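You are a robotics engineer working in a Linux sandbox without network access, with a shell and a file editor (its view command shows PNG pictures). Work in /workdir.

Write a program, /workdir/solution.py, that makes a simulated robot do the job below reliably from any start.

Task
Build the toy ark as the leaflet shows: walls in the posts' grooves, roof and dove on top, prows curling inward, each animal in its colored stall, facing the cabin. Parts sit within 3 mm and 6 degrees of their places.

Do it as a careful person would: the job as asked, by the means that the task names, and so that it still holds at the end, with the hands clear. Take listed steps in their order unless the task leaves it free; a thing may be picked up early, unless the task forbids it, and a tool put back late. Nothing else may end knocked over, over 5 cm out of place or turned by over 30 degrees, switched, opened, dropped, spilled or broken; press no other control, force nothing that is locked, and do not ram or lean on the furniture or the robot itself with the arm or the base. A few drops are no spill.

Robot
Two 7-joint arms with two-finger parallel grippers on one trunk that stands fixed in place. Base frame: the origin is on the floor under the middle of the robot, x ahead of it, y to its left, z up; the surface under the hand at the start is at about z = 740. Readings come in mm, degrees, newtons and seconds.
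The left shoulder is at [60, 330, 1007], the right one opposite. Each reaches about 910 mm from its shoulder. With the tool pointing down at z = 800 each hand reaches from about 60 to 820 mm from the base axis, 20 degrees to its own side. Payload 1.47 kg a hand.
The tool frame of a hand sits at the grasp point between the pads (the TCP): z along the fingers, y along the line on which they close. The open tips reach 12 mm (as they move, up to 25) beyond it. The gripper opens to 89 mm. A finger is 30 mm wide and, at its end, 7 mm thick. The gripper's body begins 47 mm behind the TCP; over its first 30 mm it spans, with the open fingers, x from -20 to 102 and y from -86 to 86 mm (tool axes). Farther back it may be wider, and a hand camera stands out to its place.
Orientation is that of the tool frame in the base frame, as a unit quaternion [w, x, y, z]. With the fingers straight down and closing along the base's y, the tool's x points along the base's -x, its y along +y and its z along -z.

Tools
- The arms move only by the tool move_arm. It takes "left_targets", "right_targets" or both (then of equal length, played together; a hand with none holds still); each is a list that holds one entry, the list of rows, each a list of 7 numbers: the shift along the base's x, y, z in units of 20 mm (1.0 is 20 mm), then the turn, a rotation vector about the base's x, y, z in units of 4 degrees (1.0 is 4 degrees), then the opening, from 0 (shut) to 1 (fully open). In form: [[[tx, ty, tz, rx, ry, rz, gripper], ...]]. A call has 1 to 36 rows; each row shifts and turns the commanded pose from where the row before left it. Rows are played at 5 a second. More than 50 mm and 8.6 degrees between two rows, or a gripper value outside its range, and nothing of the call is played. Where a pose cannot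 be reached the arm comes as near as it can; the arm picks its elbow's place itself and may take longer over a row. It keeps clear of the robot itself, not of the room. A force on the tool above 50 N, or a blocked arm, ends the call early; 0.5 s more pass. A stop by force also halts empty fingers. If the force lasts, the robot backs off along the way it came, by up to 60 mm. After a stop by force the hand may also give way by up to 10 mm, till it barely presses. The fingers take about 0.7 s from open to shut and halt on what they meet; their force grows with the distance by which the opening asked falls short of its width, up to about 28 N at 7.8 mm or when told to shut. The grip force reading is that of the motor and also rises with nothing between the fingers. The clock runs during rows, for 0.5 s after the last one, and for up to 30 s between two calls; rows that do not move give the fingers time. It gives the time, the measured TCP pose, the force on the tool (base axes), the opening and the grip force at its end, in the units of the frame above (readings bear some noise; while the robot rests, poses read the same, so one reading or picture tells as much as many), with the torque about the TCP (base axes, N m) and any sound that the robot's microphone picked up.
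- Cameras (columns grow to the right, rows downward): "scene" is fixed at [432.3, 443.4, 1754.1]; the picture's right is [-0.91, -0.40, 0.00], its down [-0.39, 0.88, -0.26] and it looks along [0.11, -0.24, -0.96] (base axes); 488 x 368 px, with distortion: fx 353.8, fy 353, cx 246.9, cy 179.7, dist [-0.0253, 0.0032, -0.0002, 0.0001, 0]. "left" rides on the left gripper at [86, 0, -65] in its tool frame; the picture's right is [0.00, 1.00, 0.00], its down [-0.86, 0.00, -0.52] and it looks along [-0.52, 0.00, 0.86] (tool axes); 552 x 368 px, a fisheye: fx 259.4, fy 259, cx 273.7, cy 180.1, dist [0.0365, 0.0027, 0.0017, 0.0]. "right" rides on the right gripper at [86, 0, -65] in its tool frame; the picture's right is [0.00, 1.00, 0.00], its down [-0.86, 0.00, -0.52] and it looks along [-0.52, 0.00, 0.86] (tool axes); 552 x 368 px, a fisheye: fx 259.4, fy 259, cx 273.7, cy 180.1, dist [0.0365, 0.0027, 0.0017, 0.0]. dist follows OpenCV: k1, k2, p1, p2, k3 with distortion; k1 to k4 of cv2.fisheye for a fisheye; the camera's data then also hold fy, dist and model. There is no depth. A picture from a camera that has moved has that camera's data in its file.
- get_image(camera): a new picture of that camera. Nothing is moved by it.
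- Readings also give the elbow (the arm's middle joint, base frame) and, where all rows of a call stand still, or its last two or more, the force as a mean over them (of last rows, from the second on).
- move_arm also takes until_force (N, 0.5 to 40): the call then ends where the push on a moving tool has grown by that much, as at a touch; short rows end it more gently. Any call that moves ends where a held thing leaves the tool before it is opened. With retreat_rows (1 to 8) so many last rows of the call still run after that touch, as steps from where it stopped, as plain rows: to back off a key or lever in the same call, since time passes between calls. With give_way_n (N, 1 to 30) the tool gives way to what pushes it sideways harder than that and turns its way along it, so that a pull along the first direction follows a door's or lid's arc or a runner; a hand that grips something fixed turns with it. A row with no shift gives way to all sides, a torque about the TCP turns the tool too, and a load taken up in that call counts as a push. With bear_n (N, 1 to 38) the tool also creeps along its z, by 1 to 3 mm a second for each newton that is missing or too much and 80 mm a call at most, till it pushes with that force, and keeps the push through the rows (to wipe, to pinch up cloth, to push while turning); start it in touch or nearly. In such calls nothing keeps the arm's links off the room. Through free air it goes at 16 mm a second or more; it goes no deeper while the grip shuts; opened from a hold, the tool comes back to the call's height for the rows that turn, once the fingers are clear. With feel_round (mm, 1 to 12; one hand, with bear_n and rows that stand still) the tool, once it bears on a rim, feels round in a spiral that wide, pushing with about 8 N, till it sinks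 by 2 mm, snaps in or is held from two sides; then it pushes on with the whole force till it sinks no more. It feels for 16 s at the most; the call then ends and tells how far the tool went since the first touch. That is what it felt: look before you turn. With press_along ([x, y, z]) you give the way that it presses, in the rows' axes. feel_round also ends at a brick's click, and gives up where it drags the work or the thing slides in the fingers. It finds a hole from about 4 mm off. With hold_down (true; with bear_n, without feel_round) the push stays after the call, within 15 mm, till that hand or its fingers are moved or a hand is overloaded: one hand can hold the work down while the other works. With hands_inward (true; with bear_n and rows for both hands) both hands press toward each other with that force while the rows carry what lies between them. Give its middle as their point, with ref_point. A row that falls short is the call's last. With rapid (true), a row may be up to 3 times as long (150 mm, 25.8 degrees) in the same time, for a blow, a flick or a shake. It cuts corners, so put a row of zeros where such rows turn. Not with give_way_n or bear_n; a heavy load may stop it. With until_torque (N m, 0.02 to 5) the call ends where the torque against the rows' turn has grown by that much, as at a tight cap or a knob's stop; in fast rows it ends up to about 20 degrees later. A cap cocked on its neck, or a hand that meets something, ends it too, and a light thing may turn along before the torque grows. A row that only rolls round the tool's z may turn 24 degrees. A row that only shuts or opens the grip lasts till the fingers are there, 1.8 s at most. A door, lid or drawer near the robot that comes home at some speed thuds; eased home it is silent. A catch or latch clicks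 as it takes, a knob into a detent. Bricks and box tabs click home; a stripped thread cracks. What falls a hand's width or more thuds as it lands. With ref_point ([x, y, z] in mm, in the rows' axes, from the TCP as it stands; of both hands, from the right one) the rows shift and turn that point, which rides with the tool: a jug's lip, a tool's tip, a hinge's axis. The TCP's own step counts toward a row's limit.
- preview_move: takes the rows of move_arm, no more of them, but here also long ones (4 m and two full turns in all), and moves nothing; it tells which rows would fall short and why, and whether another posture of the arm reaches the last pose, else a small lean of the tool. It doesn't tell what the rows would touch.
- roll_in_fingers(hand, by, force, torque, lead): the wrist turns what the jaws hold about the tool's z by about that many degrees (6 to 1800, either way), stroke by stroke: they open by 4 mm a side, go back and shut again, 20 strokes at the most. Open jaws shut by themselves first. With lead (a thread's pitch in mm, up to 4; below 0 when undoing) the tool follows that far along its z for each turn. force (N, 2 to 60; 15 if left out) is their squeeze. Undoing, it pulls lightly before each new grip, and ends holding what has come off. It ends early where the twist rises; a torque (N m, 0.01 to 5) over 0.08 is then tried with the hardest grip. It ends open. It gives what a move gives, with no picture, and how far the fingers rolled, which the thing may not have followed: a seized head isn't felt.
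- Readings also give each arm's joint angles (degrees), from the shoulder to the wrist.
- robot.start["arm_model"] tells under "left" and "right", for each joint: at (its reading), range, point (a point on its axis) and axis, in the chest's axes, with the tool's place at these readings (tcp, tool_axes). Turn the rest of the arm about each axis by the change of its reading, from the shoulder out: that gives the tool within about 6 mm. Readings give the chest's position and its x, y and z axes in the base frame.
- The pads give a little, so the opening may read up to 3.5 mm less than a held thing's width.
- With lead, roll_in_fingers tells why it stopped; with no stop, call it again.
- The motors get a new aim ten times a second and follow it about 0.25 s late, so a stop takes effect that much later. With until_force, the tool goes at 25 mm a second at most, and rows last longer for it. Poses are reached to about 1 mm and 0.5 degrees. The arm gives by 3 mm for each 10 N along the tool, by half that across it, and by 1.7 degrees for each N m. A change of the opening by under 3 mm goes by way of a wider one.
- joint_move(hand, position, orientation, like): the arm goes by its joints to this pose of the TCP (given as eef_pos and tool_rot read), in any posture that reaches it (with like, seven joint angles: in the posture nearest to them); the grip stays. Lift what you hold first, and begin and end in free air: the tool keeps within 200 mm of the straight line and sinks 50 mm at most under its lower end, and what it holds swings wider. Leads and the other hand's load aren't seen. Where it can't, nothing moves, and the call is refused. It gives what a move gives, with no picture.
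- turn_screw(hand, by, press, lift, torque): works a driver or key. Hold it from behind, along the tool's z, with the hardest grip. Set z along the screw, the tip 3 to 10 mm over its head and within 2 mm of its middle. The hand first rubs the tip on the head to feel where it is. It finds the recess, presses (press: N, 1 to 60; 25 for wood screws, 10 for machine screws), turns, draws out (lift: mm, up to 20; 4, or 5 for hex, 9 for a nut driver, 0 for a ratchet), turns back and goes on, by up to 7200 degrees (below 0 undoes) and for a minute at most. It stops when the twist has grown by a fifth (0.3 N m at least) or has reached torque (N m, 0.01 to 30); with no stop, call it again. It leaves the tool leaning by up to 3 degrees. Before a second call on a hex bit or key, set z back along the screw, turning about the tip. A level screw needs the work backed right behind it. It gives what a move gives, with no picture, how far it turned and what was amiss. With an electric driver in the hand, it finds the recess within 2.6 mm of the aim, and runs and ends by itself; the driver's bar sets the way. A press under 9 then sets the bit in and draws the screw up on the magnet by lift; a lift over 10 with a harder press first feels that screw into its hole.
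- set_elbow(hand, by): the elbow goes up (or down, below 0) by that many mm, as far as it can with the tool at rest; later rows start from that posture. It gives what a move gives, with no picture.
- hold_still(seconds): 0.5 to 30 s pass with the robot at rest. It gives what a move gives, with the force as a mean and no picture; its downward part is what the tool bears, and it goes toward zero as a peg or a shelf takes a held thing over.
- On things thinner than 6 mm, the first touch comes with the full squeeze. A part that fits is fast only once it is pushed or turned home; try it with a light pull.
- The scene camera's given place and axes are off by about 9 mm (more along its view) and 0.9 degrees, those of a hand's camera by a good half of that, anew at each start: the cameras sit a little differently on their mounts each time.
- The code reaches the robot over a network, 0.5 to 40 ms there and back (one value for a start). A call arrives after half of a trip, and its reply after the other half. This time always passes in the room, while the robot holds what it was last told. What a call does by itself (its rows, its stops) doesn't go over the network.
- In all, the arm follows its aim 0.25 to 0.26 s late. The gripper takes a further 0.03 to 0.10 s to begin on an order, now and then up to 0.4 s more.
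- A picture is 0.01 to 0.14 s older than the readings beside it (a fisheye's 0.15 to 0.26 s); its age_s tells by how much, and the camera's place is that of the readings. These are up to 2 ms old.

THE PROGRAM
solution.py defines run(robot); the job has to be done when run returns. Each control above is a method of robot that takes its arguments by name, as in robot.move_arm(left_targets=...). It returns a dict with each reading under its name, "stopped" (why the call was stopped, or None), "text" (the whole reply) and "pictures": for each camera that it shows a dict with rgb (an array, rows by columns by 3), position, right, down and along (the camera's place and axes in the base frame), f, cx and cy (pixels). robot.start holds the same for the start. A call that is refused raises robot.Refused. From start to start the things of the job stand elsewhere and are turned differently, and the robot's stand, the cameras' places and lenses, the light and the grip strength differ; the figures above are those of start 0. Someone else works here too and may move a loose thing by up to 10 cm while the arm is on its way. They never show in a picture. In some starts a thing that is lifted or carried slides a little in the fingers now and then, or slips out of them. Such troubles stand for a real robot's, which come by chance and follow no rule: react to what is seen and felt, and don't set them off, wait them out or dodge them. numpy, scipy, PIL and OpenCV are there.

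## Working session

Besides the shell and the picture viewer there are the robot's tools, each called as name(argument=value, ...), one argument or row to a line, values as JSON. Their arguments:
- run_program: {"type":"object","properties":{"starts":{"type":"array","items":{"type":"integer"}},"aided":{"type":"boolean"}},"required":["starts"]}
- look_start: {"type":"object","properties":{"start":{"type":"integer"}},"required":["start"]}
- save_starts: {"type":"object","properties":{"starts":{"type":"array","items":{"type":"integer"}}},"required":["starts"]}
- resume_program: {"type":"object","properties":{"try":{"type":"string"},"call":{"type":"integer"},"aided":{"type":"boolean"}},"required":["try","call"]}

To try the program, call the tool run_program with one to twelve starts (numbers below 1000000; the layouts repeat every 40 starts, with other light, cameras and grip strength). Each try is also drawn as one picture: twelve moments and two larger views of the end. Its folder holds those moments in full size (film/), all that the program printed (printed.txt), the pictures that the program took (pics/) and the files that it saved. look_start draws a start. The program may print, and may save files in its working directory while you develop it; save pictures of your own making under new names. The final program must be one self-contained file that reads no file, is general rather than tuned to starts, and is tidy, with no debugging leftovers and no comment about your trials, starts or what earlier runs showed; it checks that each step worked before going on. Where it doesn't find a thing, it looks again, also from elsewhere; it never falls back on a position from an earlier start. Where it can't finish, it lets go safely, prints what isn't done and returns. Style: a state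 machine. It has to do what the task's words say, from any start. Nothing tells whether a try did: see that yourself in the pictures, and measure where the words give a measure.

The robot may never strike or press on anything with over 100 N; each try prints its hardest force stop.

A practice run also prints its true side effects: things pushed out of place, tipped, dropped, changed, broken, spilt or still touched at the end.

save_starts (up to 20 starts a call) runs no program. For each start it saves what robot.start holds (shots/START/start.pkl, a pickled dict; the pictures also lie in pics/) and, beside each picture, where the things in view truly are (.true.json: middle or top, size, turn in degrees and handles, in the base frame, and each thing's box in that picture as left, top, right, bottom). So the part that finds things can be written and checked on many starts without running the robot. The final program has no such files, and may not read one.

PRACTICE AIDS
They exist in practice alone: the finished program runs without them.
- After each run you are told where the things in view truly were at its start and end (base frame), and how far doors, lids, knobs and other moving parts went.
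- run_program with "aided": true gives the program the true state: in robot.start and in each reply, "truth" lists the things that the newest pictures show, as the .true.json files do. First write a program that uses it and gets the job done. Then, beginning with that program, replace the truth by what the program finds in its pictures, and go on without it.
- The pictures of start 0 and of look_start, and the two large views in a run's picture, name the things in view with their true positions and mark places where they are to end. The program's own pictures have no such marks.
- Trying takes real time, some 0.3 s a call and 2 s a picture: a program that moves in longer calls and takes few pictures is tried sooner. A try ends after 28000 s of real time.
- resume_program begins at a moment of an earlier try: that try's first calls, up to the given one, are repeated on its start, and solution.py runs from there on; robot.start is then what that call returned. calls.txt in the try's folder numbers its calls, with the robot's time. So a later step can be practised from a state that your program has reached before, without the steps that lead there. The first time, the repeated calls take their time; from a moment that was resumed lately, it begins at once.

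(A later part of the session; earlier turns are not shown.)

View /workdir/runs/033_start112/film.png

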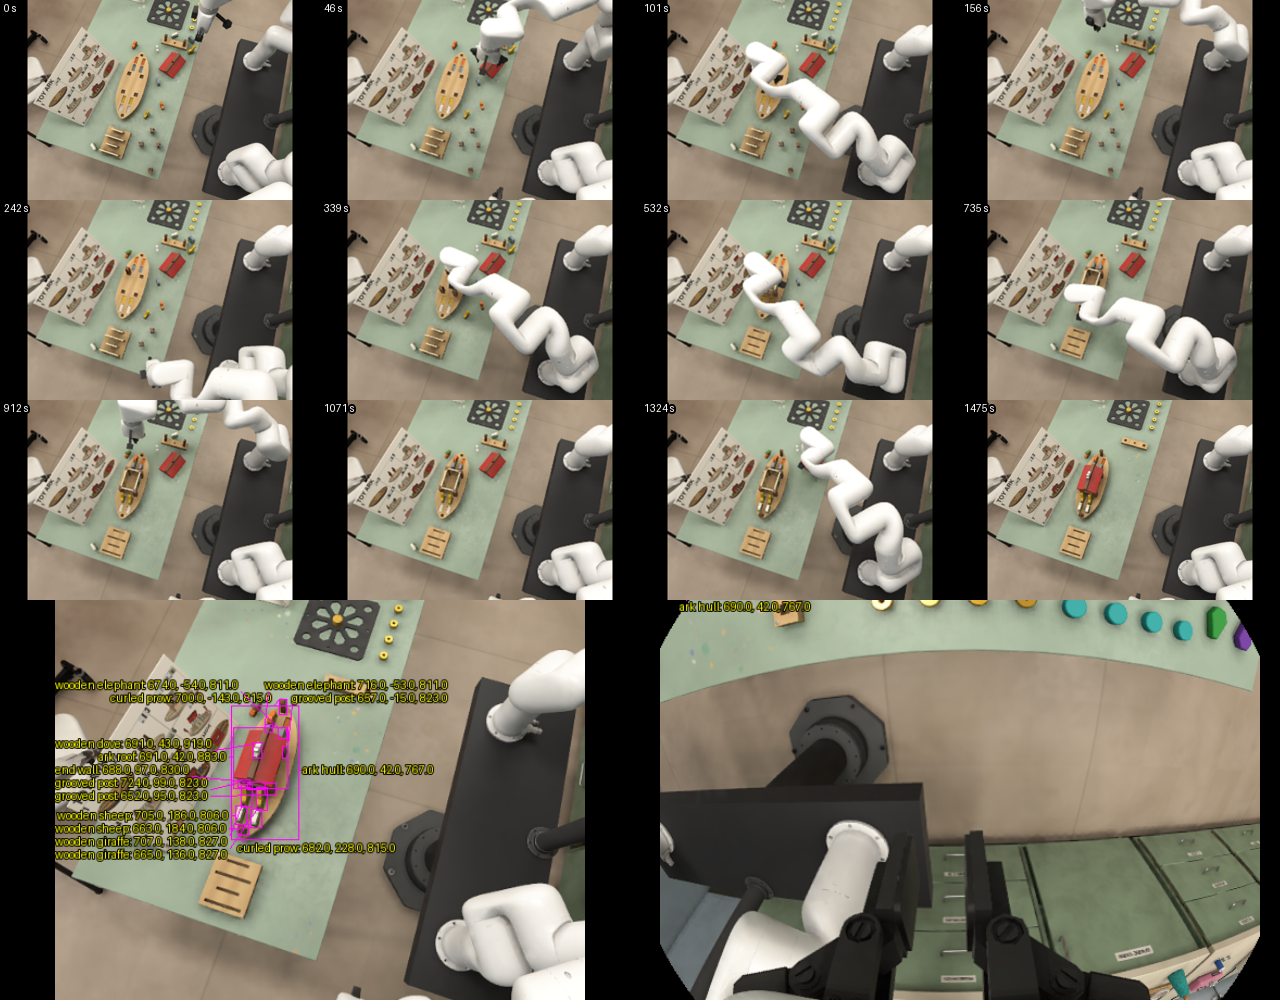

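```bash
cd /workdir; ls runs/033_start112; cat runs/033_start112/printed.txt; ls runs/033_start112/pics | wc -l; ls runs/033_start112/film; tail -150 runs/033_start112/calls.txt | cut -c1-160 | awk 'NR%3==0'; cat dev/p.py; cat /tmp/sheet.py
```

```text
calls.txt
film
film.png
pics
printed.txt
solution.py
transport: the right arm was stopped in row 1 (right hand): the held thing left the tool; the commanded pose is now the measured one
Not done: 1 x lion
240
00_0s.png
01_46s.png
02_101s.png
03_156s.png
04_242s.png
05_339s.png
06_532s.png
07_735s.png
08_912s.png
09_1071s.png
10_1324s.png
11_1475s.png
639 1201.4 s move_arm
642 1206.8 s hold_still
645 1215.3 s joint_move
648 1221.9 s move_arm
651 1224.9 s move_arm
654 1231.0 s move_arm
657 1235.1 s get_image
660 1239.0 s move_arm
663 1244.5 s move_arm
666 1249.5 s hold_still
669 1257.0 s joint_move
672 1265.5 s move_arm
675 1268.4 s move_arm
678 1274.4 s move_arm
681 1283.8 s hold_still
684 1287.1 s move_arm
687 1291.8 s move_arm
690 1297.7 s move_arm
693 1304.1 s move_arm
696 1312.7 s move_arm
699 1314.9 s get_image
702 1320.5 s move_arm
705 1328.0 s hold_still
708 1331.8 s move_arm
711 1335.1 s move_arm
714 1340.3 s move_arm
717 1347.0 s move_arm
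720 1360.5 s move_arm
723 1362.7 s get_image
726 1367.7 s move_arm
729 1377.9 s hold_still
732 1381.4 s move_arm
735 1386.2 s move_arm
738 1389.3 s move_arm
741 1394.3 s hold_still
744 1403.0 s joint_move
747 1410.1 s hold_still
750 1413.6 s joint_move
753 1417.3 s get_image
756 1423.6 s move_arm
759 1425.7 s move_arm
762 1431.3 s hold_still
765 1435.3 s joint_move
768 1443.5 s hold_still
771 1447.2 s joint_move
774 1450.7 s get_image
777 1457.2 s move_arm
780 1459.1 s move_arm
783 1464.9 s hold_still
786 1474.6 s joint_move
# offline access to the pictures of a run of the final program
import os,sys,json
os.environ["OMP_NUM_THREADS"]=os.environ["OPENBLAS_NUM_THREADS"]="1"
exec(open('/workdir/dev/h.py').read())
class Pics:
    def __init__(s,name):
        s.dir=f'/workdir/runs/{name}'; s.files=dict(sorted((int(f.split('/')[-1].split('_')[0]),f) for f in glob.glob(s.dir+'/pics/*.png') if 'scene' not in f and not f.split('/')[-1].startswith('000')))
        s.b=Builder(FakeRobot(int(name.split('start')[1])%40)); s.S=s.b.scene; s.ids=list(s.files)
    def view(s,n,w=30):
        f=s.files[n]; j=json.load(open(f[:-3]+'json')); P=shift(j['position']); P[:3,:3]=Rotation.from_matrix(np.array([j['right'],j['down'],j['along']]).T).as_matrix()
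        j['rgb']=cv2.imread(f)[...,::-1]; arm=s.b.arms['right' in f.split('/')[-1]]
        v=View(j,P@inverse(NOMINAL_MOUNT),w,arm.camera); v.call=n; return v
    def views(s,lo,hi,w=30): return [s.view(n,w) for n in s.ids if lo<=n<=hi]
    def survey(s):
        fn='/tmp/surv_'+s.dir.split('/')[-1]+'.pkl'; S=s.S
        if not os.path.exists(fn):
            V=[s.view(n,89) for n in s.ids[:20]]; it=iter([V[12:16],V[16:]])
            s.b.sweep=lambda arms:V[:12]; s.b.tour=lambda arm,poses:next(it); s.b.survey()
            pickle.dump(([t.offset for t in S.things],S.table,S.tabletop,S.bare,[vars(a.camera) for a in s.b.arms]),open(fn,'wb'))
        offs,S.table,S.tabletop,S.bare,cams=pickle.load(open(fn,'rb'))
        for t,o in zip(S.things,offs): t.offset=o
        for a,c in zip(s.b.arms,cams): vars(a.camera).update(c)
        S.rack.model=MODELS['rack']
    def seat(s,*names):
        S=s.S
        for job in JOBS:
            if job.name in names:
                p=next(p for p in S.parts if p.name==job.name and not p.job); p.anchor=None; p.pose=S.seats(job)[0].pose; p.job=job; p.attach(S.hull)
import sys,glob,json,cv2,numpy as np
run,lo,hi=sys.argv[1],int(sys.argv[2]),int(sys.argv[3]); step=int(sys.argv[4]) if len(sys.argv)>4 else 1
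fs=sorted((int(f.split('/')[-1].split('_')[0]),f) for f in glob.glob(f'/workdir/runs/{run}/pics/*.png'))
fs=[x for x in fs if lo<=x[0]<=hi][::step][:20]; ims=[]
for n,f in fs:
    j=json.load(open(f[:-3]+'json')); im=cv2.imread(f); k=1 if len(fs)<=6 else .75 if len(fs)<=12 else .6
    im=cv2.resize(im,None,fx=k,fy=k,interpolation=cv2.INTER_AREA); cv2.putText(im,f"{n} {f.split('_')[-1][0]} {np.round(j['position']).astype(int)}",(4,14),0,.45,(0,255,255),1); ims.append(im)
c=2 if len(fs)<=6 else 3 if len(fs)<=12 else 4
while len(ims)%c: ims.append(ims[0]*0)
cv2.imwrite('/workdir/view/a.png',np.vstack([np.hstack(ims[i:i+c]) for i in range(0,len(ims),c)]))
```

```bash
cd /workdir; ls runs/033_start112/pics/*.png | sed 's/.*\///' | tr '\n' ' '; awk '{t=$2; if (NR>1 && t-p>12) print; p=t}' runs/033_start112/calls.txt; python /tmp/sheet.py 033_start112 500 640
```

```text
000_left.png 000_right.png 000_scene.png 005_left.png 008_left.png 012_left.png 015_left.png 019_left.png 022_left.png 027_right.png 030_right.png 034_right.png 037_right.png 041_right.png 044_right.png 049_right.png 055_right.png 061_right.png 067_right.png 075_left.png 081_left.png 087_left.png 093_left.png 102_right.png 118_right.png 124_right.png 130_right.png 135_right.png 144_left.png 152_left.png 165_left.png 172_left.png 180_left.png 191_left.png 197_left.png 205_left.png 216_left.png 223_left.png 230_left.png 243_left.png 250_left.png 259_left.png 268_left.png 275_left.png 285_left.png 294_left.png 301_left.png 311_left.png 320_left.png 327_left.png 335_left.png 345_left.png 352_right.png 361_right.png 370_right.png 377_right.png 385_right.png 394_right.png 402_left.png 410_left.png 420_left.png 426_left.png 434_left.png 445_right.png 449_right.png 453_right.png 460_left.png 472_left.png 479_right.png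 488_right.png 498_right.png 504_right.png 514_right.png 519_right.png 524_right.png 529_right.png 536_right.png 545_right.png 550_right.png 555_right.png 561_right.png 567_right.png 577_right.png 582_right.png 587_right.png 592_right.png 598_right.png 608_right.png 613_right.png 618_right.png 623_right.png 631_left.png 638_left.png 647_left.png 654_right.png 663_right.png 671_right.png 678_left.png 688_left.png 698_left.png 705_right.png 712_right.png 722_right.png 730_left.png 738_left.png 748_left.png 756_left.png 764_left.png 774_left.png 781_right.png 788_right.png 801_right.png 807_left.png 812_left.png 817_left.png 822_left.png 828_right.png 833_right.png 838_right.png 843_right.png 115 190.9 s move_arm
482 865.9 s move_arm
512 932.4 s move_arm
542 997.0 s move_arm
572 1067.5 s move_arm
```

View /workdir/view/a.png

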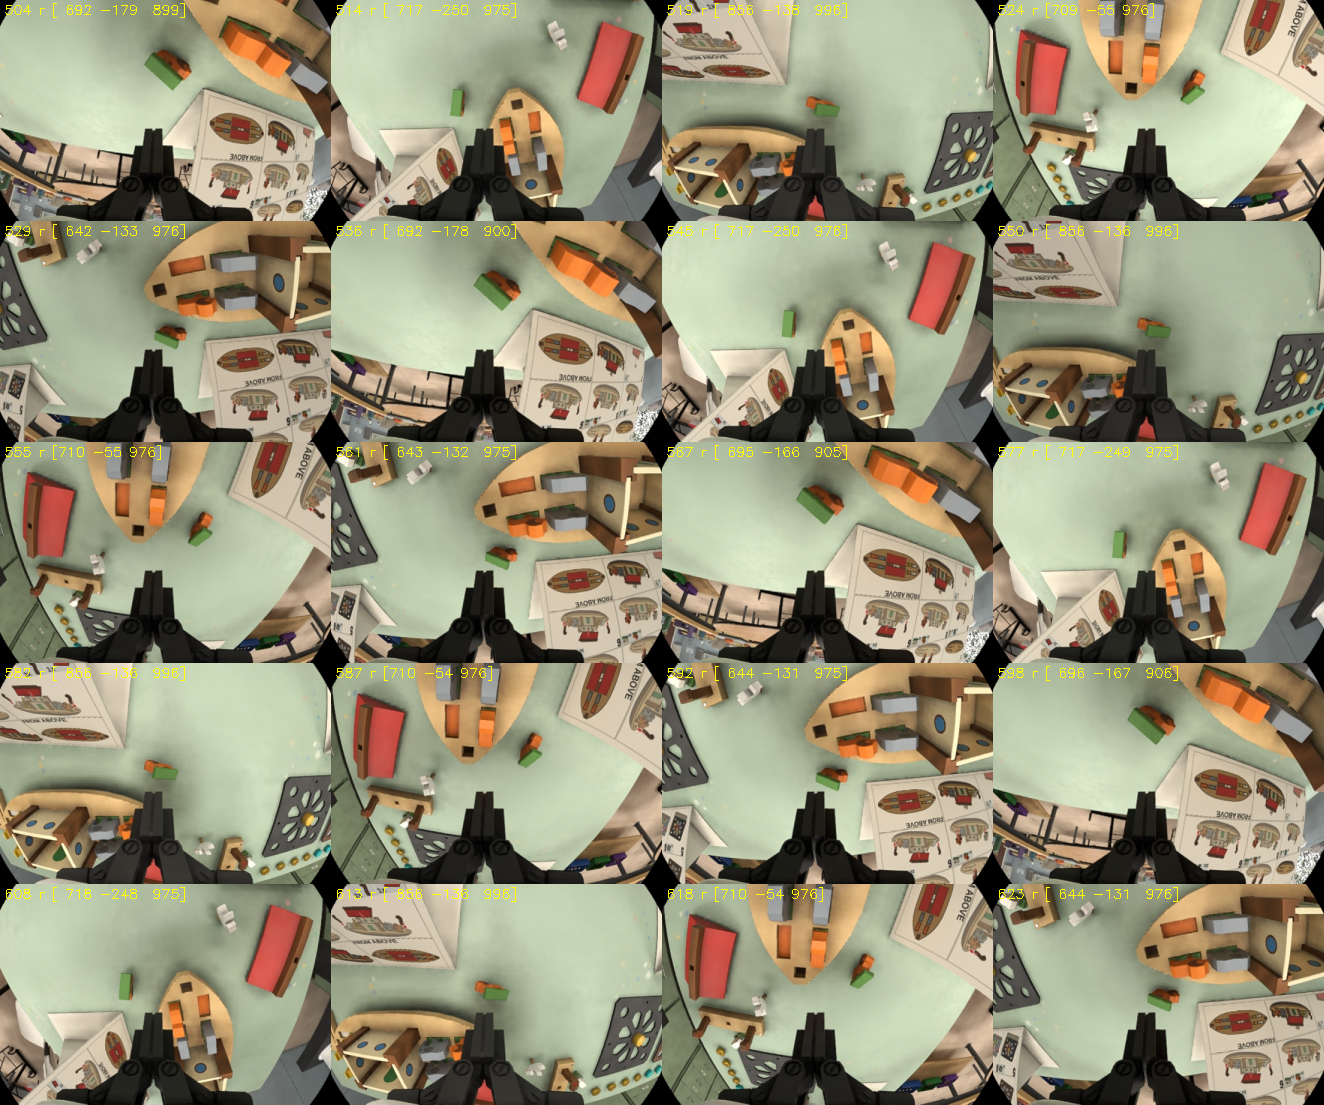

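```bash
cd /workdir; sed -n 200,320p src/f_plan.py; sed -n 470,530p runs/033_start112/calls.txt
```

```text
    def clear(self, things, reserved=()):
        """A move that sets one of the things aside."""
        moves = (self.relay(thing, [], reserved) for thing in things if thing.moves < CLEARINGS)
        return next(filter(None, moves), None)

    def nearest_arm(self, point):
        return min(self.arms, key=lambda arm: length(arm.shoulder - point))

    def draw(self, thing, hooks, pull, goal):
        """Pull a thing by one of the hooks; if loose parts are in its way to the goal, set one aside first."""
        scene, arm, moves = self.scene, self.nearest_arm((thing.pose @ hooks[0].tool)[:3, 3]), []
        for hook in hooks:
            tools = [shift(step) @ thing.pose @ hook.tool for step in (0 * Z, pull, HOVER * Z)]
            if arm.reaches(tools):
                cloud = self.cloud(thing, tools[0][:3, 3])
                room = min(self.clearance(tool, hook.opening, cloud) for tool in tools[:2])
                moves.append(Move(hook.cost + (DETOUR if room < 2 else 0), thing, arm, hook, pull=pull))
        move = cheapest(moves)
        if move:
            swept = [Thing(thing.name, pose) for pose in (shift(pull / 2) @ thing.pose, goal)]
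            near = [part for part in scene.loose(thing) if min(separation(part, other) for other in swept) < 8]
            if move.cost >= DETOUR:
                near += scene.neighbours(thing, (thing.pose @ move.grasp.tool)[:3, 3])[:1]
            reserved = np.vstack([carry(other.pose, other.model.cloud) for other in swept])
            return self.clear(near, reserved) or (move if move.cost < DETOUR else None)
        return None

    def draw_hull(self, margin=0):
        """If some seats are hard to reach, draw the hull's farther end in with a fingertip in an outer stall."""
        hull, rack = self.scene.hull, self.scene.rack
        shoulder = self.nearest_arm((hull if rack.pose is None else rack).middle).shoulder
        facing = turn(Z, 0 if hull.pose[0, 1] > 0 else 180)
        axis = (hull.pose @ facing)[:3, 0]
        end, slant = np.copysign(STALLS["lion"][0], axis[0]), abs(axis[0]) * STALLS["lion"][0]
        cabin = carry(hull.pose, [(55, 0, 0), (-55, 0, 0), (0, 43, 0), (0, -43, 0)])
        excess = max(hull.pose[0, 3] + slant - HANDY_DEPTH, length((cabin - shoulder)[:, :2]).max() - HANDY_REACH)
        if excess < -margin:
            return None
        way = np.clip(max(excess + slant, 1.7 * slant), 15, 40)
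        stall = facing @ shift(end, -STALL_ROW, DECK - STALL_DEPTH + 2)
        hooks = [Grasp(stall @ down(0, lean, 90) @ shift(0, -21, 1 - fingertip(35)) @ turn(Z, flip), 0, 35, lean / 15)
                 for lean in (14, 24, 34) for flip in (0, 180)]
        goal = shift(-0.4 * way * X) @ hull.pose @ turn(Z, np.copysign(way / 4.3, end))
        return self.draw(hull, hooks, -(way + 4) * X, goal)

    def draw_roof(self, roof):
        """Hook the shut fingers behind the nearer end of the ridge, to turn it and draw it in."""
        along, across = (self.nearest_arm(roof.middle).shoulder - roof.middle) @ roof.pose[:3, :2]
        facing = flat(0, 0, 0, 0 if across < 0 else 180)
        spots = (40, 22, 15), (40, 22, 30), (40, 22, 42), (56, 22, 44), (56, 28, 55), (56, 34, 63)
        hooks = [Grasp(facing @ shift(-end * np.sign(along * across), behind, 38) @ down(-90, lean, 90) @
                       shift(15.5, 0, -fingertip(0)), 0, 0, lean / 15) for end, behind, lean in spots]
        pull = -55 * (roof.pose @ facing)[:3, 1]
        return self.draw(roof, hooks, pull, shift(pull / 2) @ roof.pose)

    def draw_part(self, part):
        """Bear down on a fallen part with the shut fingers, and slide it into the open."""
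        scene, model, middle = self.scene, part.model, carry(part.pose, part.model.mass_centre)
        points, cloud = carry(part.pose, model.cloud), self.cloud(part, middle)
        tops = carry(part.pose, model.skin[model.skin[:, 1] @ part.pose[2, :3] > 0.7, 0])
        tips = np.c_[oblong(0, 0, 31, 15), [fingertip(0)] * 4]
        arm, cells, room = self.nearest_arm(middle), Layer.cells(), scene.room(part).clip(0, 90)
        ends = np.flatnonzero((abs(length(cells - middle[:2]) - SLIDE) < 1.5) & (room > 30))
        for end in ends[np.argsort(cells[ends, 0] / 4 - room[ends])][::2]:
            pull, hooks = np.r_[cells[end] - middle[:2], 0], []
            gaps = [scene.gap(points + share * pull, part) for share in np.linspace(0, 1, 9)]
            if min(gaps) < min(gaps[0], 1) - 1.5:
                continue
            for lead, lean, yaw, towards in itertools.product((5, 14, 24), (0, 20, 35, 50), range(0, 360, 45), (
                    heading(-pull), heading(middle - arm.shoulder))):
                tool, spot = down(yaw + towards, lean, towards), middle + lead * unit(pull)
                corners = carry(tool, tips)
                lowest = corners[corners[:, 2] < corners[:, 2].min() + 1].mean(0)
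                tool[:3, 3] = tops[length((tops - spot)[:, :2]).argmin()] - lowest
                if arm.spare(np.array([tool, shift(HOVER * Z) @ tool])).min() > 5 and \
                        self.clearance(shift(6 * Z) @ tool, 0, points) > 1:
                    hooks.append(Grasp(inverse(part.pose) @ tool, 0, 0, lean / 20 + lead / 15, False))
            hooks = (hook for hook in sorted(hooks, key=lambda hook: hook.cost) if all(
                self.clearance(shift(share * pull) @ part.pose @ hook.tool, 0, cloud) > 2.5 for share in (0, 0.5, 1)))
            hooks = list(itertools.islice(hooks, 8))
            if hooks and (move := self.draw(part, hooks, pull, shift(pull) @ part.pose)):
                return move
        return None

    def slide(self, parts):
        """A move that slides one of the parts, if it has fallen on the table."""
        fallen = [part for part in parts if part.pose[2, 2] < 0.9 and not self.scene.aboard(part)]
        return next(filter(None, (self.draw_part(part) for part in fallen if part.slides < CLEARINGS)), None)

    def make_room(self, parts):
        """A move that takes one of the neighbours of the parts well away from them."""
        for part in parts:
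            neighbours = self.scene.neighbours(part, part.middle) if part.crowded else []
            part.crowded = bool(neighbours)
            move = self.clear(neighbours, np.c_[circle(*part.middle[:2], 80), [0] * 12])
            if move:
                return move
        return None

    def next_move(self, job):
        """What to do next for the job: make the hull and the parts easy to reach, then bring a part to its seat."""
        scene, hull = self.scene, self.scene.hull
        parts = [part for part in scene.loose() if part.name == job.name]
        aboard = [part for part in scene.loose() if scene.aboard(part)]
        behind = [part for part in scene.loose() if part.name not in (*WALLS, "roof") and
                  part.middle[0] > hull.middle[0] and abs(part.middle[1] - hull.middle[1]) < 260]
        begun, upright = any(part.job for part in scene.parts), any(part.pose[2, 2] > 0.9 for part in parts)
        tucked = [part for part in scene.loose() if separation(part, hull) < 2]
        move = (self.clear(aboard) or self.make_room(aboard) or self.slide(tucked) or
                (None if begun else self.draw_hull()) or self.clear(behind) or self.bring(parts, scene.seats(job)))
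        if not move and upright:
            move = self.draw_roof(*parts) if job.name == "roof" else self.draw_hull(20 if job.name in WALLS else 0)
        return move or self.slide(parts) or self.make_room(parts)


def cheapest(moves):
    return min(filter(None, moves), key=lambda move: move.cost, default=None)
470 837.2 s hold_still
471 837.2 s get_image
472 838.2 s move_arm
473 840.9 s joint_move
474 843.4 s move_arm
475 844.4 s hold_still
476 844.4 s get_image
477 845.3 s move_arm
478 847.4 s joint_move
479 849.7 s move_arm
480 850.7 s hold_still
481 850.7 s get_image
482 865.9 s move_arm
483 867.8 s joint_move
484 872.1 s move_arm
485 872.8 s move_arm
486 873.8 s hold_still
487 873.8 s get_image
488 876.4 s move_arm
489 879.0 s move_arm
490 884.5 s move_arm
491 885.5 s move_arm
492 887.0 s move_arm
493 893.2 s joint_move
494 895.7 s move_arm
495 896.7 s hold_still
496 896.7 s get_image
497 897.6 s move_arm
498 900.2 s joint_move
499 902.7 s move_arm
500 903.7 s hold_still
501 903.7 s get_image
502 904.7 s move_arm
503 907.3 s joint_move
504 909.9 s move_arm
505 910.9 s hold_still
506 910.9 s get_image
507 911.9 s move_arm
508 914.0 s joint_move
509 916.3 s move_arm
510 917.3 s hold_still
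511 917.3 s get_image
512 932.4 s move_arm
513 934.4 s joint_move
514 938.3 s move_arm
515 939.0 s move_arm
516 940.0 s hold_still
517 940.0 s get_image
518 942.5 s move_arm
519 945.2 s move_arm
520 950.8 s move_arm
521 951.7 s move_arm
522 952.8 s move_arm
523 959.0 s joint_move
524 961.7 s move_arm
525 962.7 s hold_still
526 962.7 s get_image
527 963.7 s move_arm
528 966.4 s joint_move
529 969.1 s move_arm
530 970.1 s hold_still
```

```bash
cd /workdir; cat src/d_scene.py
```

```text
# ------------------------------------------------------------------ what stands where

STOCK = {"post": 4, "door wall": 1, "window wall": 1, "end wall": 2, "elephant": 2, "giraffe": 2, "lion": 2,
         "sheep": 2, "prow": 2, "roof": 1, "dove": 1}
WALLS = ("door wall", "window wall", "end wall")
CONVINCING = 1.0
HOVER = 65.0


class Job(NamedTuple):
    """A part's seat on the hull (the dove's: on the roof), how deep it goes in, and what must be there before."""
    name: str
    x: float
    y: float
    yaw: float
    rim: float
    depth: float
    needs: tuple = ()


JOBS = [*(Job("post", x, y, yaw, DECK, POST_DEPTH) for x, y, yaw in POST_SOCKETS),
        *(Job(name, x, y, yaw, DECK + CABIN, CABIN, ("post",)) for name, x, y, yaw in (
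            ("window wall", 0, 36, 0), ("door wall", 0, -36, 0), ("end wall", 55, 0, 90), ("end wall", -55, 0, 90))),
        *(Job(name, x, y, 180 if x > 0 else 0, DECK, STALL_DEPTH)
          for name, (x, _) in STALLS.items() for y in (STALL_ROW, -STALL_ROW)),
        Job("prow", PROW_END, 0, 0, DECK, PROW_DEPTH), Job("prow", -PROW_END, 0, 180, DECK, PROW_DEPTH),
        Job("roof", 0, 0, 0, DECK + CABIN, PLUG_DEPTH, ("post", *WALLS)),
        Job("dove", 0, 0, 0, RIDGE, PEG_DEPTH, ("roof",))]


class Place(NamedTuple):
    """A pose for a part, in the frame of the thing that takes it this deep (None: on the table)."""
    offset: np.ndarray
    anchor: Thing = None
    depth: float = 0.0
    cost: float = 0.0

    @property
    def pose(self):
        return self.anchor.pose @ self.offset if self.anchor else self.offset

    @property
    def rise(self):
        return max(HOVER, self.depth + 20)

    def holds(self, part, millimetres=3.0, degrees=6.0):
        return (length(carry(self.pose, part.model.middle) - part.middle) < millimetres and
                length(twist(self.pose, part.pose)) < degrees)


def separation(first, second):
    """The least distance between two things, seen from above."""
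    first, second = (carry(thing.pose, thing.model.cloud)[:, :2] for thing in (first, second))
    return cKDTree(second).query(first)[0].min()


class Scene:
    def __init__(self):
        self.hull, self.leaflet, self.rack, self.holder = map(Thing, ("hull", "leaflet", "full rack", "holder"))
        self.parts = [Thing(name) for name, count in STOCK.items() for _ in range(count)]
        self.things = [self.hull, self.leaflet, self.rack, self.holder] + self.parts
        self.table, self.highest, self.suspect = 740.0, 840.0, None
        self.tabletop, self.bare = np.ones(Layer.SHAPE, bool), np.zeros(Layer.SHAPE)

    def known(self, *but):
        return [thing for thing in self.things if thing.pose is not None and thing not in but]

    def missing(self, things=None):
        return [thing for thing in things or self.things if thing.offset is None]

    def loose(self, *but):
        return [part for part in self.known(*but) if part in self.parts and part.anchor is None]

    def top(self):
        """The height above which nothing on the table is in the way."""
        standing = [thing for thing in self.known(self.leaflet) if not isinstance(thing.anchor, Arm)]
        self.highest = max([self.highest] + [carry(thing.pose, thing.model.corners)[:, 2].max() for thing in standing])
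        return self.highest

    def open_jobs(self):
        return [job for job in JOBS if not any(part.job is job for part in self.parts)]

    def ready_jobs(self):
        waiting = {job.name for job in self.open_jobs()}
        return [job for job in self.open_jobs() if not waiting & set(job.needs)]

    def settle(self):
        """Count each part that sits in a seat of its kind, and no other, as doing that job."""
        for part in self.parts:
            if part.pose is not None and not isinstance(part.anchor, Arm):
                part.job, seats = None, [(job, seat) for job in self.open_jobs() + [part.job] if job and
                                         job.name == part.name for seat in self.seats(job)]
                part.job, seat = next((pair for pair in seats if pair[1].holds(part)), (None, None))
                part.attach(seat and seat.anchor)

    def seats(self, job):
        """The job's place; for a part that is the same from both sides, also turned round."""
        anchor = next(part for part in self.parts if part.name == "roof") if job.name == "dove" else self.hull
        if anchor.pose is None:
            return []
        back = 180 if job.name == "dove" and anchor.pose[:3, 0] @ self.hull.pose[:3, 0] < 0 else 0
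        return [Place(flat(job.x, job.y, job.rim - job.depth, job.yaw + back + yaw), anchor, job.depth)
                for yaw in ((0, 180) if job.name in (*WALLS, "roof") else (0,))]

    def neighbours(self, thing, point):
        """The other parts about a point that could make way, the nearest first."""
        if thing in self.parts and self.aboard(thing):
            near = [part for part in self.known(thing) if part.job and part.name in (*STALLS, *WALLS, "prow")]
        else:
            near = [part for part in self.loose(thing) if part.name not in WALLS]
        near = [(length((part.middle - point)[:2]), part) for part in near]
        return [part for distance, part in sorted(near, key=lambda pair: pair[0]) if distance < 135]

    def over_deck(self, points):
        points = carry(inverse(self.hull.pose), points)
        return (points[:, 2] > DECK - 5) & (self.hull.model.distance(points * (X + Y) + 39 * Z, 12) < 10)

    def aboard(self, part):
        return self.over_deck([part.middle])[0]

    def room(self, part, reserved=()):
        """For each cell of the table, how far it is from everything but the part."""
        taken = np.vstack([*reserved, *(carry(thing.pose, thing.model.cloud) for thing in self.known(part))])
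        return np.minimum(cKDTree(taken[:, :2]).query(Layer.cells())[0], self.bare.ravel() + 15)

    def free_spots(self, part, radius, reserved):
        """Well spread spots of bare table before the hull, with the room to spare around a part of this radius."""
        cells, room = Layer.cells(), self.room(part, reserved) - radius
        usable = (room > 0) & (self.bare.ravel() > radius + 5) & (cells[:, 0] < self.hull.pose[0, 3] - 30)
        usable &= length(cells - part.middle[:2]) > 40
        spots = []
        while usable.any() and len(spots) < 16:
            best = np.argmax(np.where(usable, np.minimum(room, 50) - np.abs(cells[:, 1]) / 15, -np.inf))
            spots.append((cells[best], room[best]))
            usable &= length(cells - cells[best]) > 55
        return spots

    def slots(self, name, on_end=False):
        """Where the rack or the holder can take such a part, also standing on an end if asked."""
        if name in WALLS and self.rack.pose is not None:
            rests = [rest for rest in MODELS[name].rests if rest[2, 2] > 0.9 or on_end and abs(rest[2, 0]) > 0.9]
            return [(self.rack, self.rack.pose @ flat(0, y, SLOT_FLOOR, yaw) @ rest) for y, long in RACK_SLOTS
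                    if (long < 80) == (name == "end wall") for rest in rests for yaw in (0, 180)[:1 + on_end]
                    if np.ptp(carry(rest, MODELS[name].corners)[:, 0]) < long]
        if name in ("prow", "dove") and self.holder.pose is not None:
            return [(self.holder, self.holder.pose @ flat(x, 0, SLOT_FLOOR, yaw)) for x, wide in HOLDER_SLOTS
                    for yaw in (0, 90, 180, 270) if (wide > 12) == (name == "prow")]
        return []

    def clashes(self, trial, *but):
        """Whether the trial would share its room with a known thing."""
        points = carry(trial.pose, 0.8 * trial.model.cloud[::3] + 0.2 * trial.model.middle)
        return any((other.model.distance(carry(inverse(other.pose), points), 1) < -1).mean() > 0.3 or
                   length(other.middle - trial.middle) < 12 for other in self.known(*but)
                   if length(other.middle - trial.middle) < other.model.radius + trial.model.radius)

    def gap(self, points, *but):
        """How far the points stay clear of all known things, up to 5 mm; below zero they cut into one."""
        return min(other.model.distance(carry(inverse(other.pose), points), 5).min() for other in self.known(*but))

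    def borne(self, trial):
        """Whether the trial touches the table or something on it, and cuts into neither."""
        points = carry(trial.pose, trial.model.cloud)
        return abs(min(points[:, 2].min() - self.table, self.gap(points, self.leaflet))) < 3.5

    def judge(self, name, pose, views, others, spread, turning=True):
        """Fit a pose, and those turned from it that look alike, to the edges; gives the best one's merit and thing."""
        model, rated = MODELS[name], []
        close = min(length(view.eye - carry(pose, model.middle)) for view in views) < 220
        for yaw in (0, *(model.turns if turning else ())):
            trial = Thing(name, pose @ flat(*model.middle, yaw) @ shift(-model.middle), spread)
            share, count = refine(trial, views, others, spread, spans=COARSE if close or model.radius > 80 else FINE)
            rated.append((share, count, likeness(trial, views, others)[0], trial))
            if share + rated[0][2] < CONVINCING - 0.45 and not yaw:
                break
        share, _, paint, best = max(rated, key=lambda r: (r[0] - 0.5) * r[1] / rated[0][1] + r[2])
        if name == "post" and share + paint > CONVINCING - 0.45:
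            ends = [np.eye(4)] + [shift(2 * model.middle + foot * Z) @ turn(X, 180)
                                  for foot in (0, POST_DEPTH) if best.pose[2, 2] < 0.9]
            ways = [Thing(name, best.pose @ end @ turn(Z, yaw), spread) for end in ends for yaw in range(0, 360, 90)]
            best = max(ways, key=lambda trial: contrast(trial, views, others) + 2.5 * (trial is ways[0]))
            share, _ = refine(best, views, others, spread)
        return share + paint, best

    def appraise(self, name, pose, views, spread):
        """Judge a guess; one picture alone is easily misread, so it can do no more than raise a suspicion."""
        merit, trial = self.judge(name, pose, views, self.known(), spread)
        return merit * (1 if len(views) > 1 else 0.55), trial

    def confirm(self, thing, views):
        """Whether the views leave the thing near its pose, which they then improve."""
        others = self.known(thing)
        if likeness(thing, views, others)[1] < min(0.2, (35 / thing.model.radius) ** 2):
            return True
        merit, trial = self.judge(thing.name, thing.pose, views, others, thing.play, False)
        if merit > CONVINCING - 0.3:
            thing.pose = trial.pose
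        return merit > CONVINCING - 0.3

    def examine(self, part, views):
        """See whether a part that was seated is still there, and whether it is raised, tipped or turned round."""
        others, pose = self.known(part), part.pose
        near = best_views(views, part.middle, part.model.radius, others, 4)
        if not near or likeness(part, near, others)[1] < 0.2:
            return
        tipped = [pose @ shift(3 * Z) @ turn(tip) for tip in (0 * Y, 9 * Y, -9 * Y, 12 * X, -12 * X)]
        turned = [pose @ turn(Z, 180)] if part.name in STALLS else []
        share, best = best_fit(part.name, [pose, *tipped, *turned], near, others, ADRIFT)
        if share < 0.47 or share + likeness(best, near, others)[0] < CONVINCING - 0.3:
            part.lose()
        elif not Place(pose).holds(best) and share > best_fit(part.name, [pose], near, others, SEATED)[0] + 0.08:
            part.pose, part.play = best.pose, ADRIFT

    def notice_gaps(self, view):
        """Give up the poses of nearby things where the view shows bare table instead."""
        for thing in self.loose():
            if length(thing.middle - view.eye) < 330:
                score, share = likeness(thing, [view], self.known(thing))
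                if score < -0.25 and share > 0.5:
                    thing.lose()

    def unprop(self, part):
        """Give up the poses of fallen parts that lean on this one, as it is about to be lifted."""
        for other in self.loose(part):
            points = carry(inverse(part.pose) @ other.pose, other.model.cloud)
            if other.play == ADRIFT and part.model.distance(points, 4).min() < 4:
                other.lose()

    def adopt(self, rated, least):
        """Give the best of the rated poses to the things that are missing; says whether any was taken."""
        before = len(self.missing())
        for merit, trial in sorted(rated, key=lambda pair: -pair[0]):
            wanted = [thing for thing in self.missing() if thing.name == trial.name]
            if merit > least and wanted and not self.clashes(trial):
                wanted[0].pose, wanted[0].play = trial.pose, trial.play
        return len(self.missing()) < before

    def candidates(self, things, views, height, fallen=False, floor=0.0):
        """Rated poses of the missing ones among the things, from blobs of their paint at a height above a floor."""
        names, rated = [thing.name for thing in things if thing.offset is None], []
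        layer = Layer(views, self.table + floor + height, self.known(floor and self.hull)) if names else None
        for name in sorted(set(names)):
            model, count = MODELS[name], names.count(name) + 3
            allowed = self.over_deck(layer.points).reshape(Layer.SHAPE) if floor else self.tabletop
            seeds = list(layer.peaks(model.paint, model.radius, allowed)[:count])
            seeds += [thing.last_seen for thing in things if thing.name == name and thing.offset is None
                      and thing.last_seen is not None and not (fallen or floor)]
            if name == "sheep" and not fallen:
                seeds += list(Layer(views, self.table + 6, self.known()).peaks(GREEN, 20, allowed)[:count])
            for seed in seeds:
                near = best_views(views, seed, model.radius, self.known(), 5)
                rests = [rest for rest in (model.rests[1:] if fallen else model.rests[:1])
                         if carry(rest, model.corners)[:, 2].max() > height - 3 or not fallen]
                found = guesses(model, rests, np.r_[seed[:2], self.table + floor], near) if near and rests else []
                rated += [self.appraise(name, pose, near, ON_LEVEL)
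                          for score, pose in found if score > 0.2 and not self.clashes(Thing(name, pose))]
        return rated

    def search(self, things, views, height, least=CONVINCING):
        """Look for things that stand on the table."""
        while self.adopt(self.candidates(things, views, height), least):
            pass

    def slot_candidates(self, views):
        """Rated poses of the missing parts in the rack and the holder."""
        rated, tilts = [], (0, 5, -5) if len(self.missing(self.parts)) < 6 else (0,)
        for name in sorted({part.name for part in self.missing(self.parts)}):
            for _, pose in self.slots(name):
                near = best_views(views, carry(pose, MODELS[name].middle), 20, self.known(), 6)
                for tilt in tilts if near and not self.clashes(Thing(name, pose)) else ():
                    merit, trial = self.judge(name, pose @ turn(X, tilt), near, self.known(), IN_SLOT, False)
                    rated.append((merit + 0.2, trial))
        return rated

    def tumbled_candidates(self, part, views):
        """Rated poses of a part that may lean or lie on other things, about where it was last seen or suspected."""
        model, known, found = part.model, self.known(), []
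        allowed = np.any([length(Layer.cells() - spot[:2]) < radius for spot, radius in (
            (part.last_seen, 180), (self.suspect, 60)) if spot is not None], 0).reshape(Layer.SHAPE)
        for height in (12, 38, DECK + 12, DECK + 45):
            layer = Layer(views, self.table + height, [other for other in known if other in self.parts])
            for seed in layer.peaks(model.paint, model.radius, allowed)[:3]:
                near = best_views(views, seed, model.radius, known, 4)
                if len(near) > 1:
                    found += tumble(model, shift(seed - model.middle), near, (7, 7, 9, 120, 120, 120))
        found = [guess for guess in sorted(found, key=lambda guess: -guess[0])
                 if guess[0] > 0.3 and not self.clashes(Thing(part.name, guess[1]))]
        return [self.appraise(part.name, pose, near, ADRIFT) for pose in distinct(model, found, 8)
                if (near := best_views(views, carry(pose, model.middle), model.radius, known, 5))]

    def search_parts(self, views, least=CONVINCING):
        """Look for the missing parts in the slots, standing on the table, lying on it, and lying anyhow."""
        while self.adopt(self.slot_candidates(views), CONVINCING + 0.3):
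            pass
        standing = [part for part in self.parts if part.name not in WALLS]
        while self.missing(self.parts):
            rated = self.slot_candidates(views) + self.candidates(standing, views, 28)
            if self.adopt(rated, CONVINCING + 0.25):
                continue
            strays = [part for part in self.missing(self.parts) if part.last_seen is not None]
            for height in (8, 28):
                rated += self.candidates(self.parts, views, height, fallen=True)
                rated += self.candidates(strays, views, height, fallen=True, floor=DECK)
            rated += [(merit - 0.08, trial) for part in strays for merit, trial in self.tumbled_candidates(part, views)
                      if self.borne(trial)]
            if not self.adopt(rated, least):
                rated = [pair for pair in rated if pair[0] > CONVINCING - 0.35 and not self.clashes(pair[1])]
                self.suspect = max(rated, key=lambda pair: pair[0])[1].middle if rated else None
                break

    def search_fixtures(self, views):
        """With the hull found: the table's extent, the leaflet behind the hull, the rack and the holder."""
        bare = cv2.morphologyEx((Layer(views, self.table, []).evidence(TABLE) > 0.45).astype("u1"),
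                                cv2.MORPH_OPEN, np.ones((5, 5)))
        if bare.any():
            left, top, wide, _ = cv2.boundingRect(bare)
            self.tabletop[:] = False
            self.tabletop[max(top - 2, 0):, max(left - 2, 0):left + wide + 2] = True
        if self.leaflet.pose is None:
            model, start = self.leaflet.model, shift(self.hull.pose[:2, 3], self.table)
            steps = itertools.product(range(60, 300, 20), range(-240, 241, 40), (-12, 0, 12))
            poses = moved(start, start[:3, 3], list(steps))
            near = best_views(views, start[:3, 3] + 160 * X, 150, [], 6)
            score, pose = climb(model, poses[support(model, poses, near).argmax()], near, 22, 6, 8)
            if score > 0.3:
                self.leaflet.pose = pose
        self.search([self.rack], views, 45, 0.7)
        self.search([self.holder], views, 20, 0.7)
        if self.rack.pose is not None:
            self.rack.model = MODELS["rack"]

    def map_table(self, views):
        """For each cell of the table, how far it is to the table's edge or to something unknown."""
        layer = Layer(views, self.table, self.known())
        clutter = layer.average(lambda view, pixels: 1 - view.evidence(pixels, TABLE).clip(0)) > 0.65
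        clutter = cv2.morphologyEx(clutter.astype("u1"), cv2.MORPH_OPEN, np.ones((5, 5))) | ~self.tabletop
        self.bare = Layer.STEP * cv2.distanceTransform(np.pad(1 - clutter, 1), cv2.DIST_L2, 5)[1:-1, 1:-1]
```

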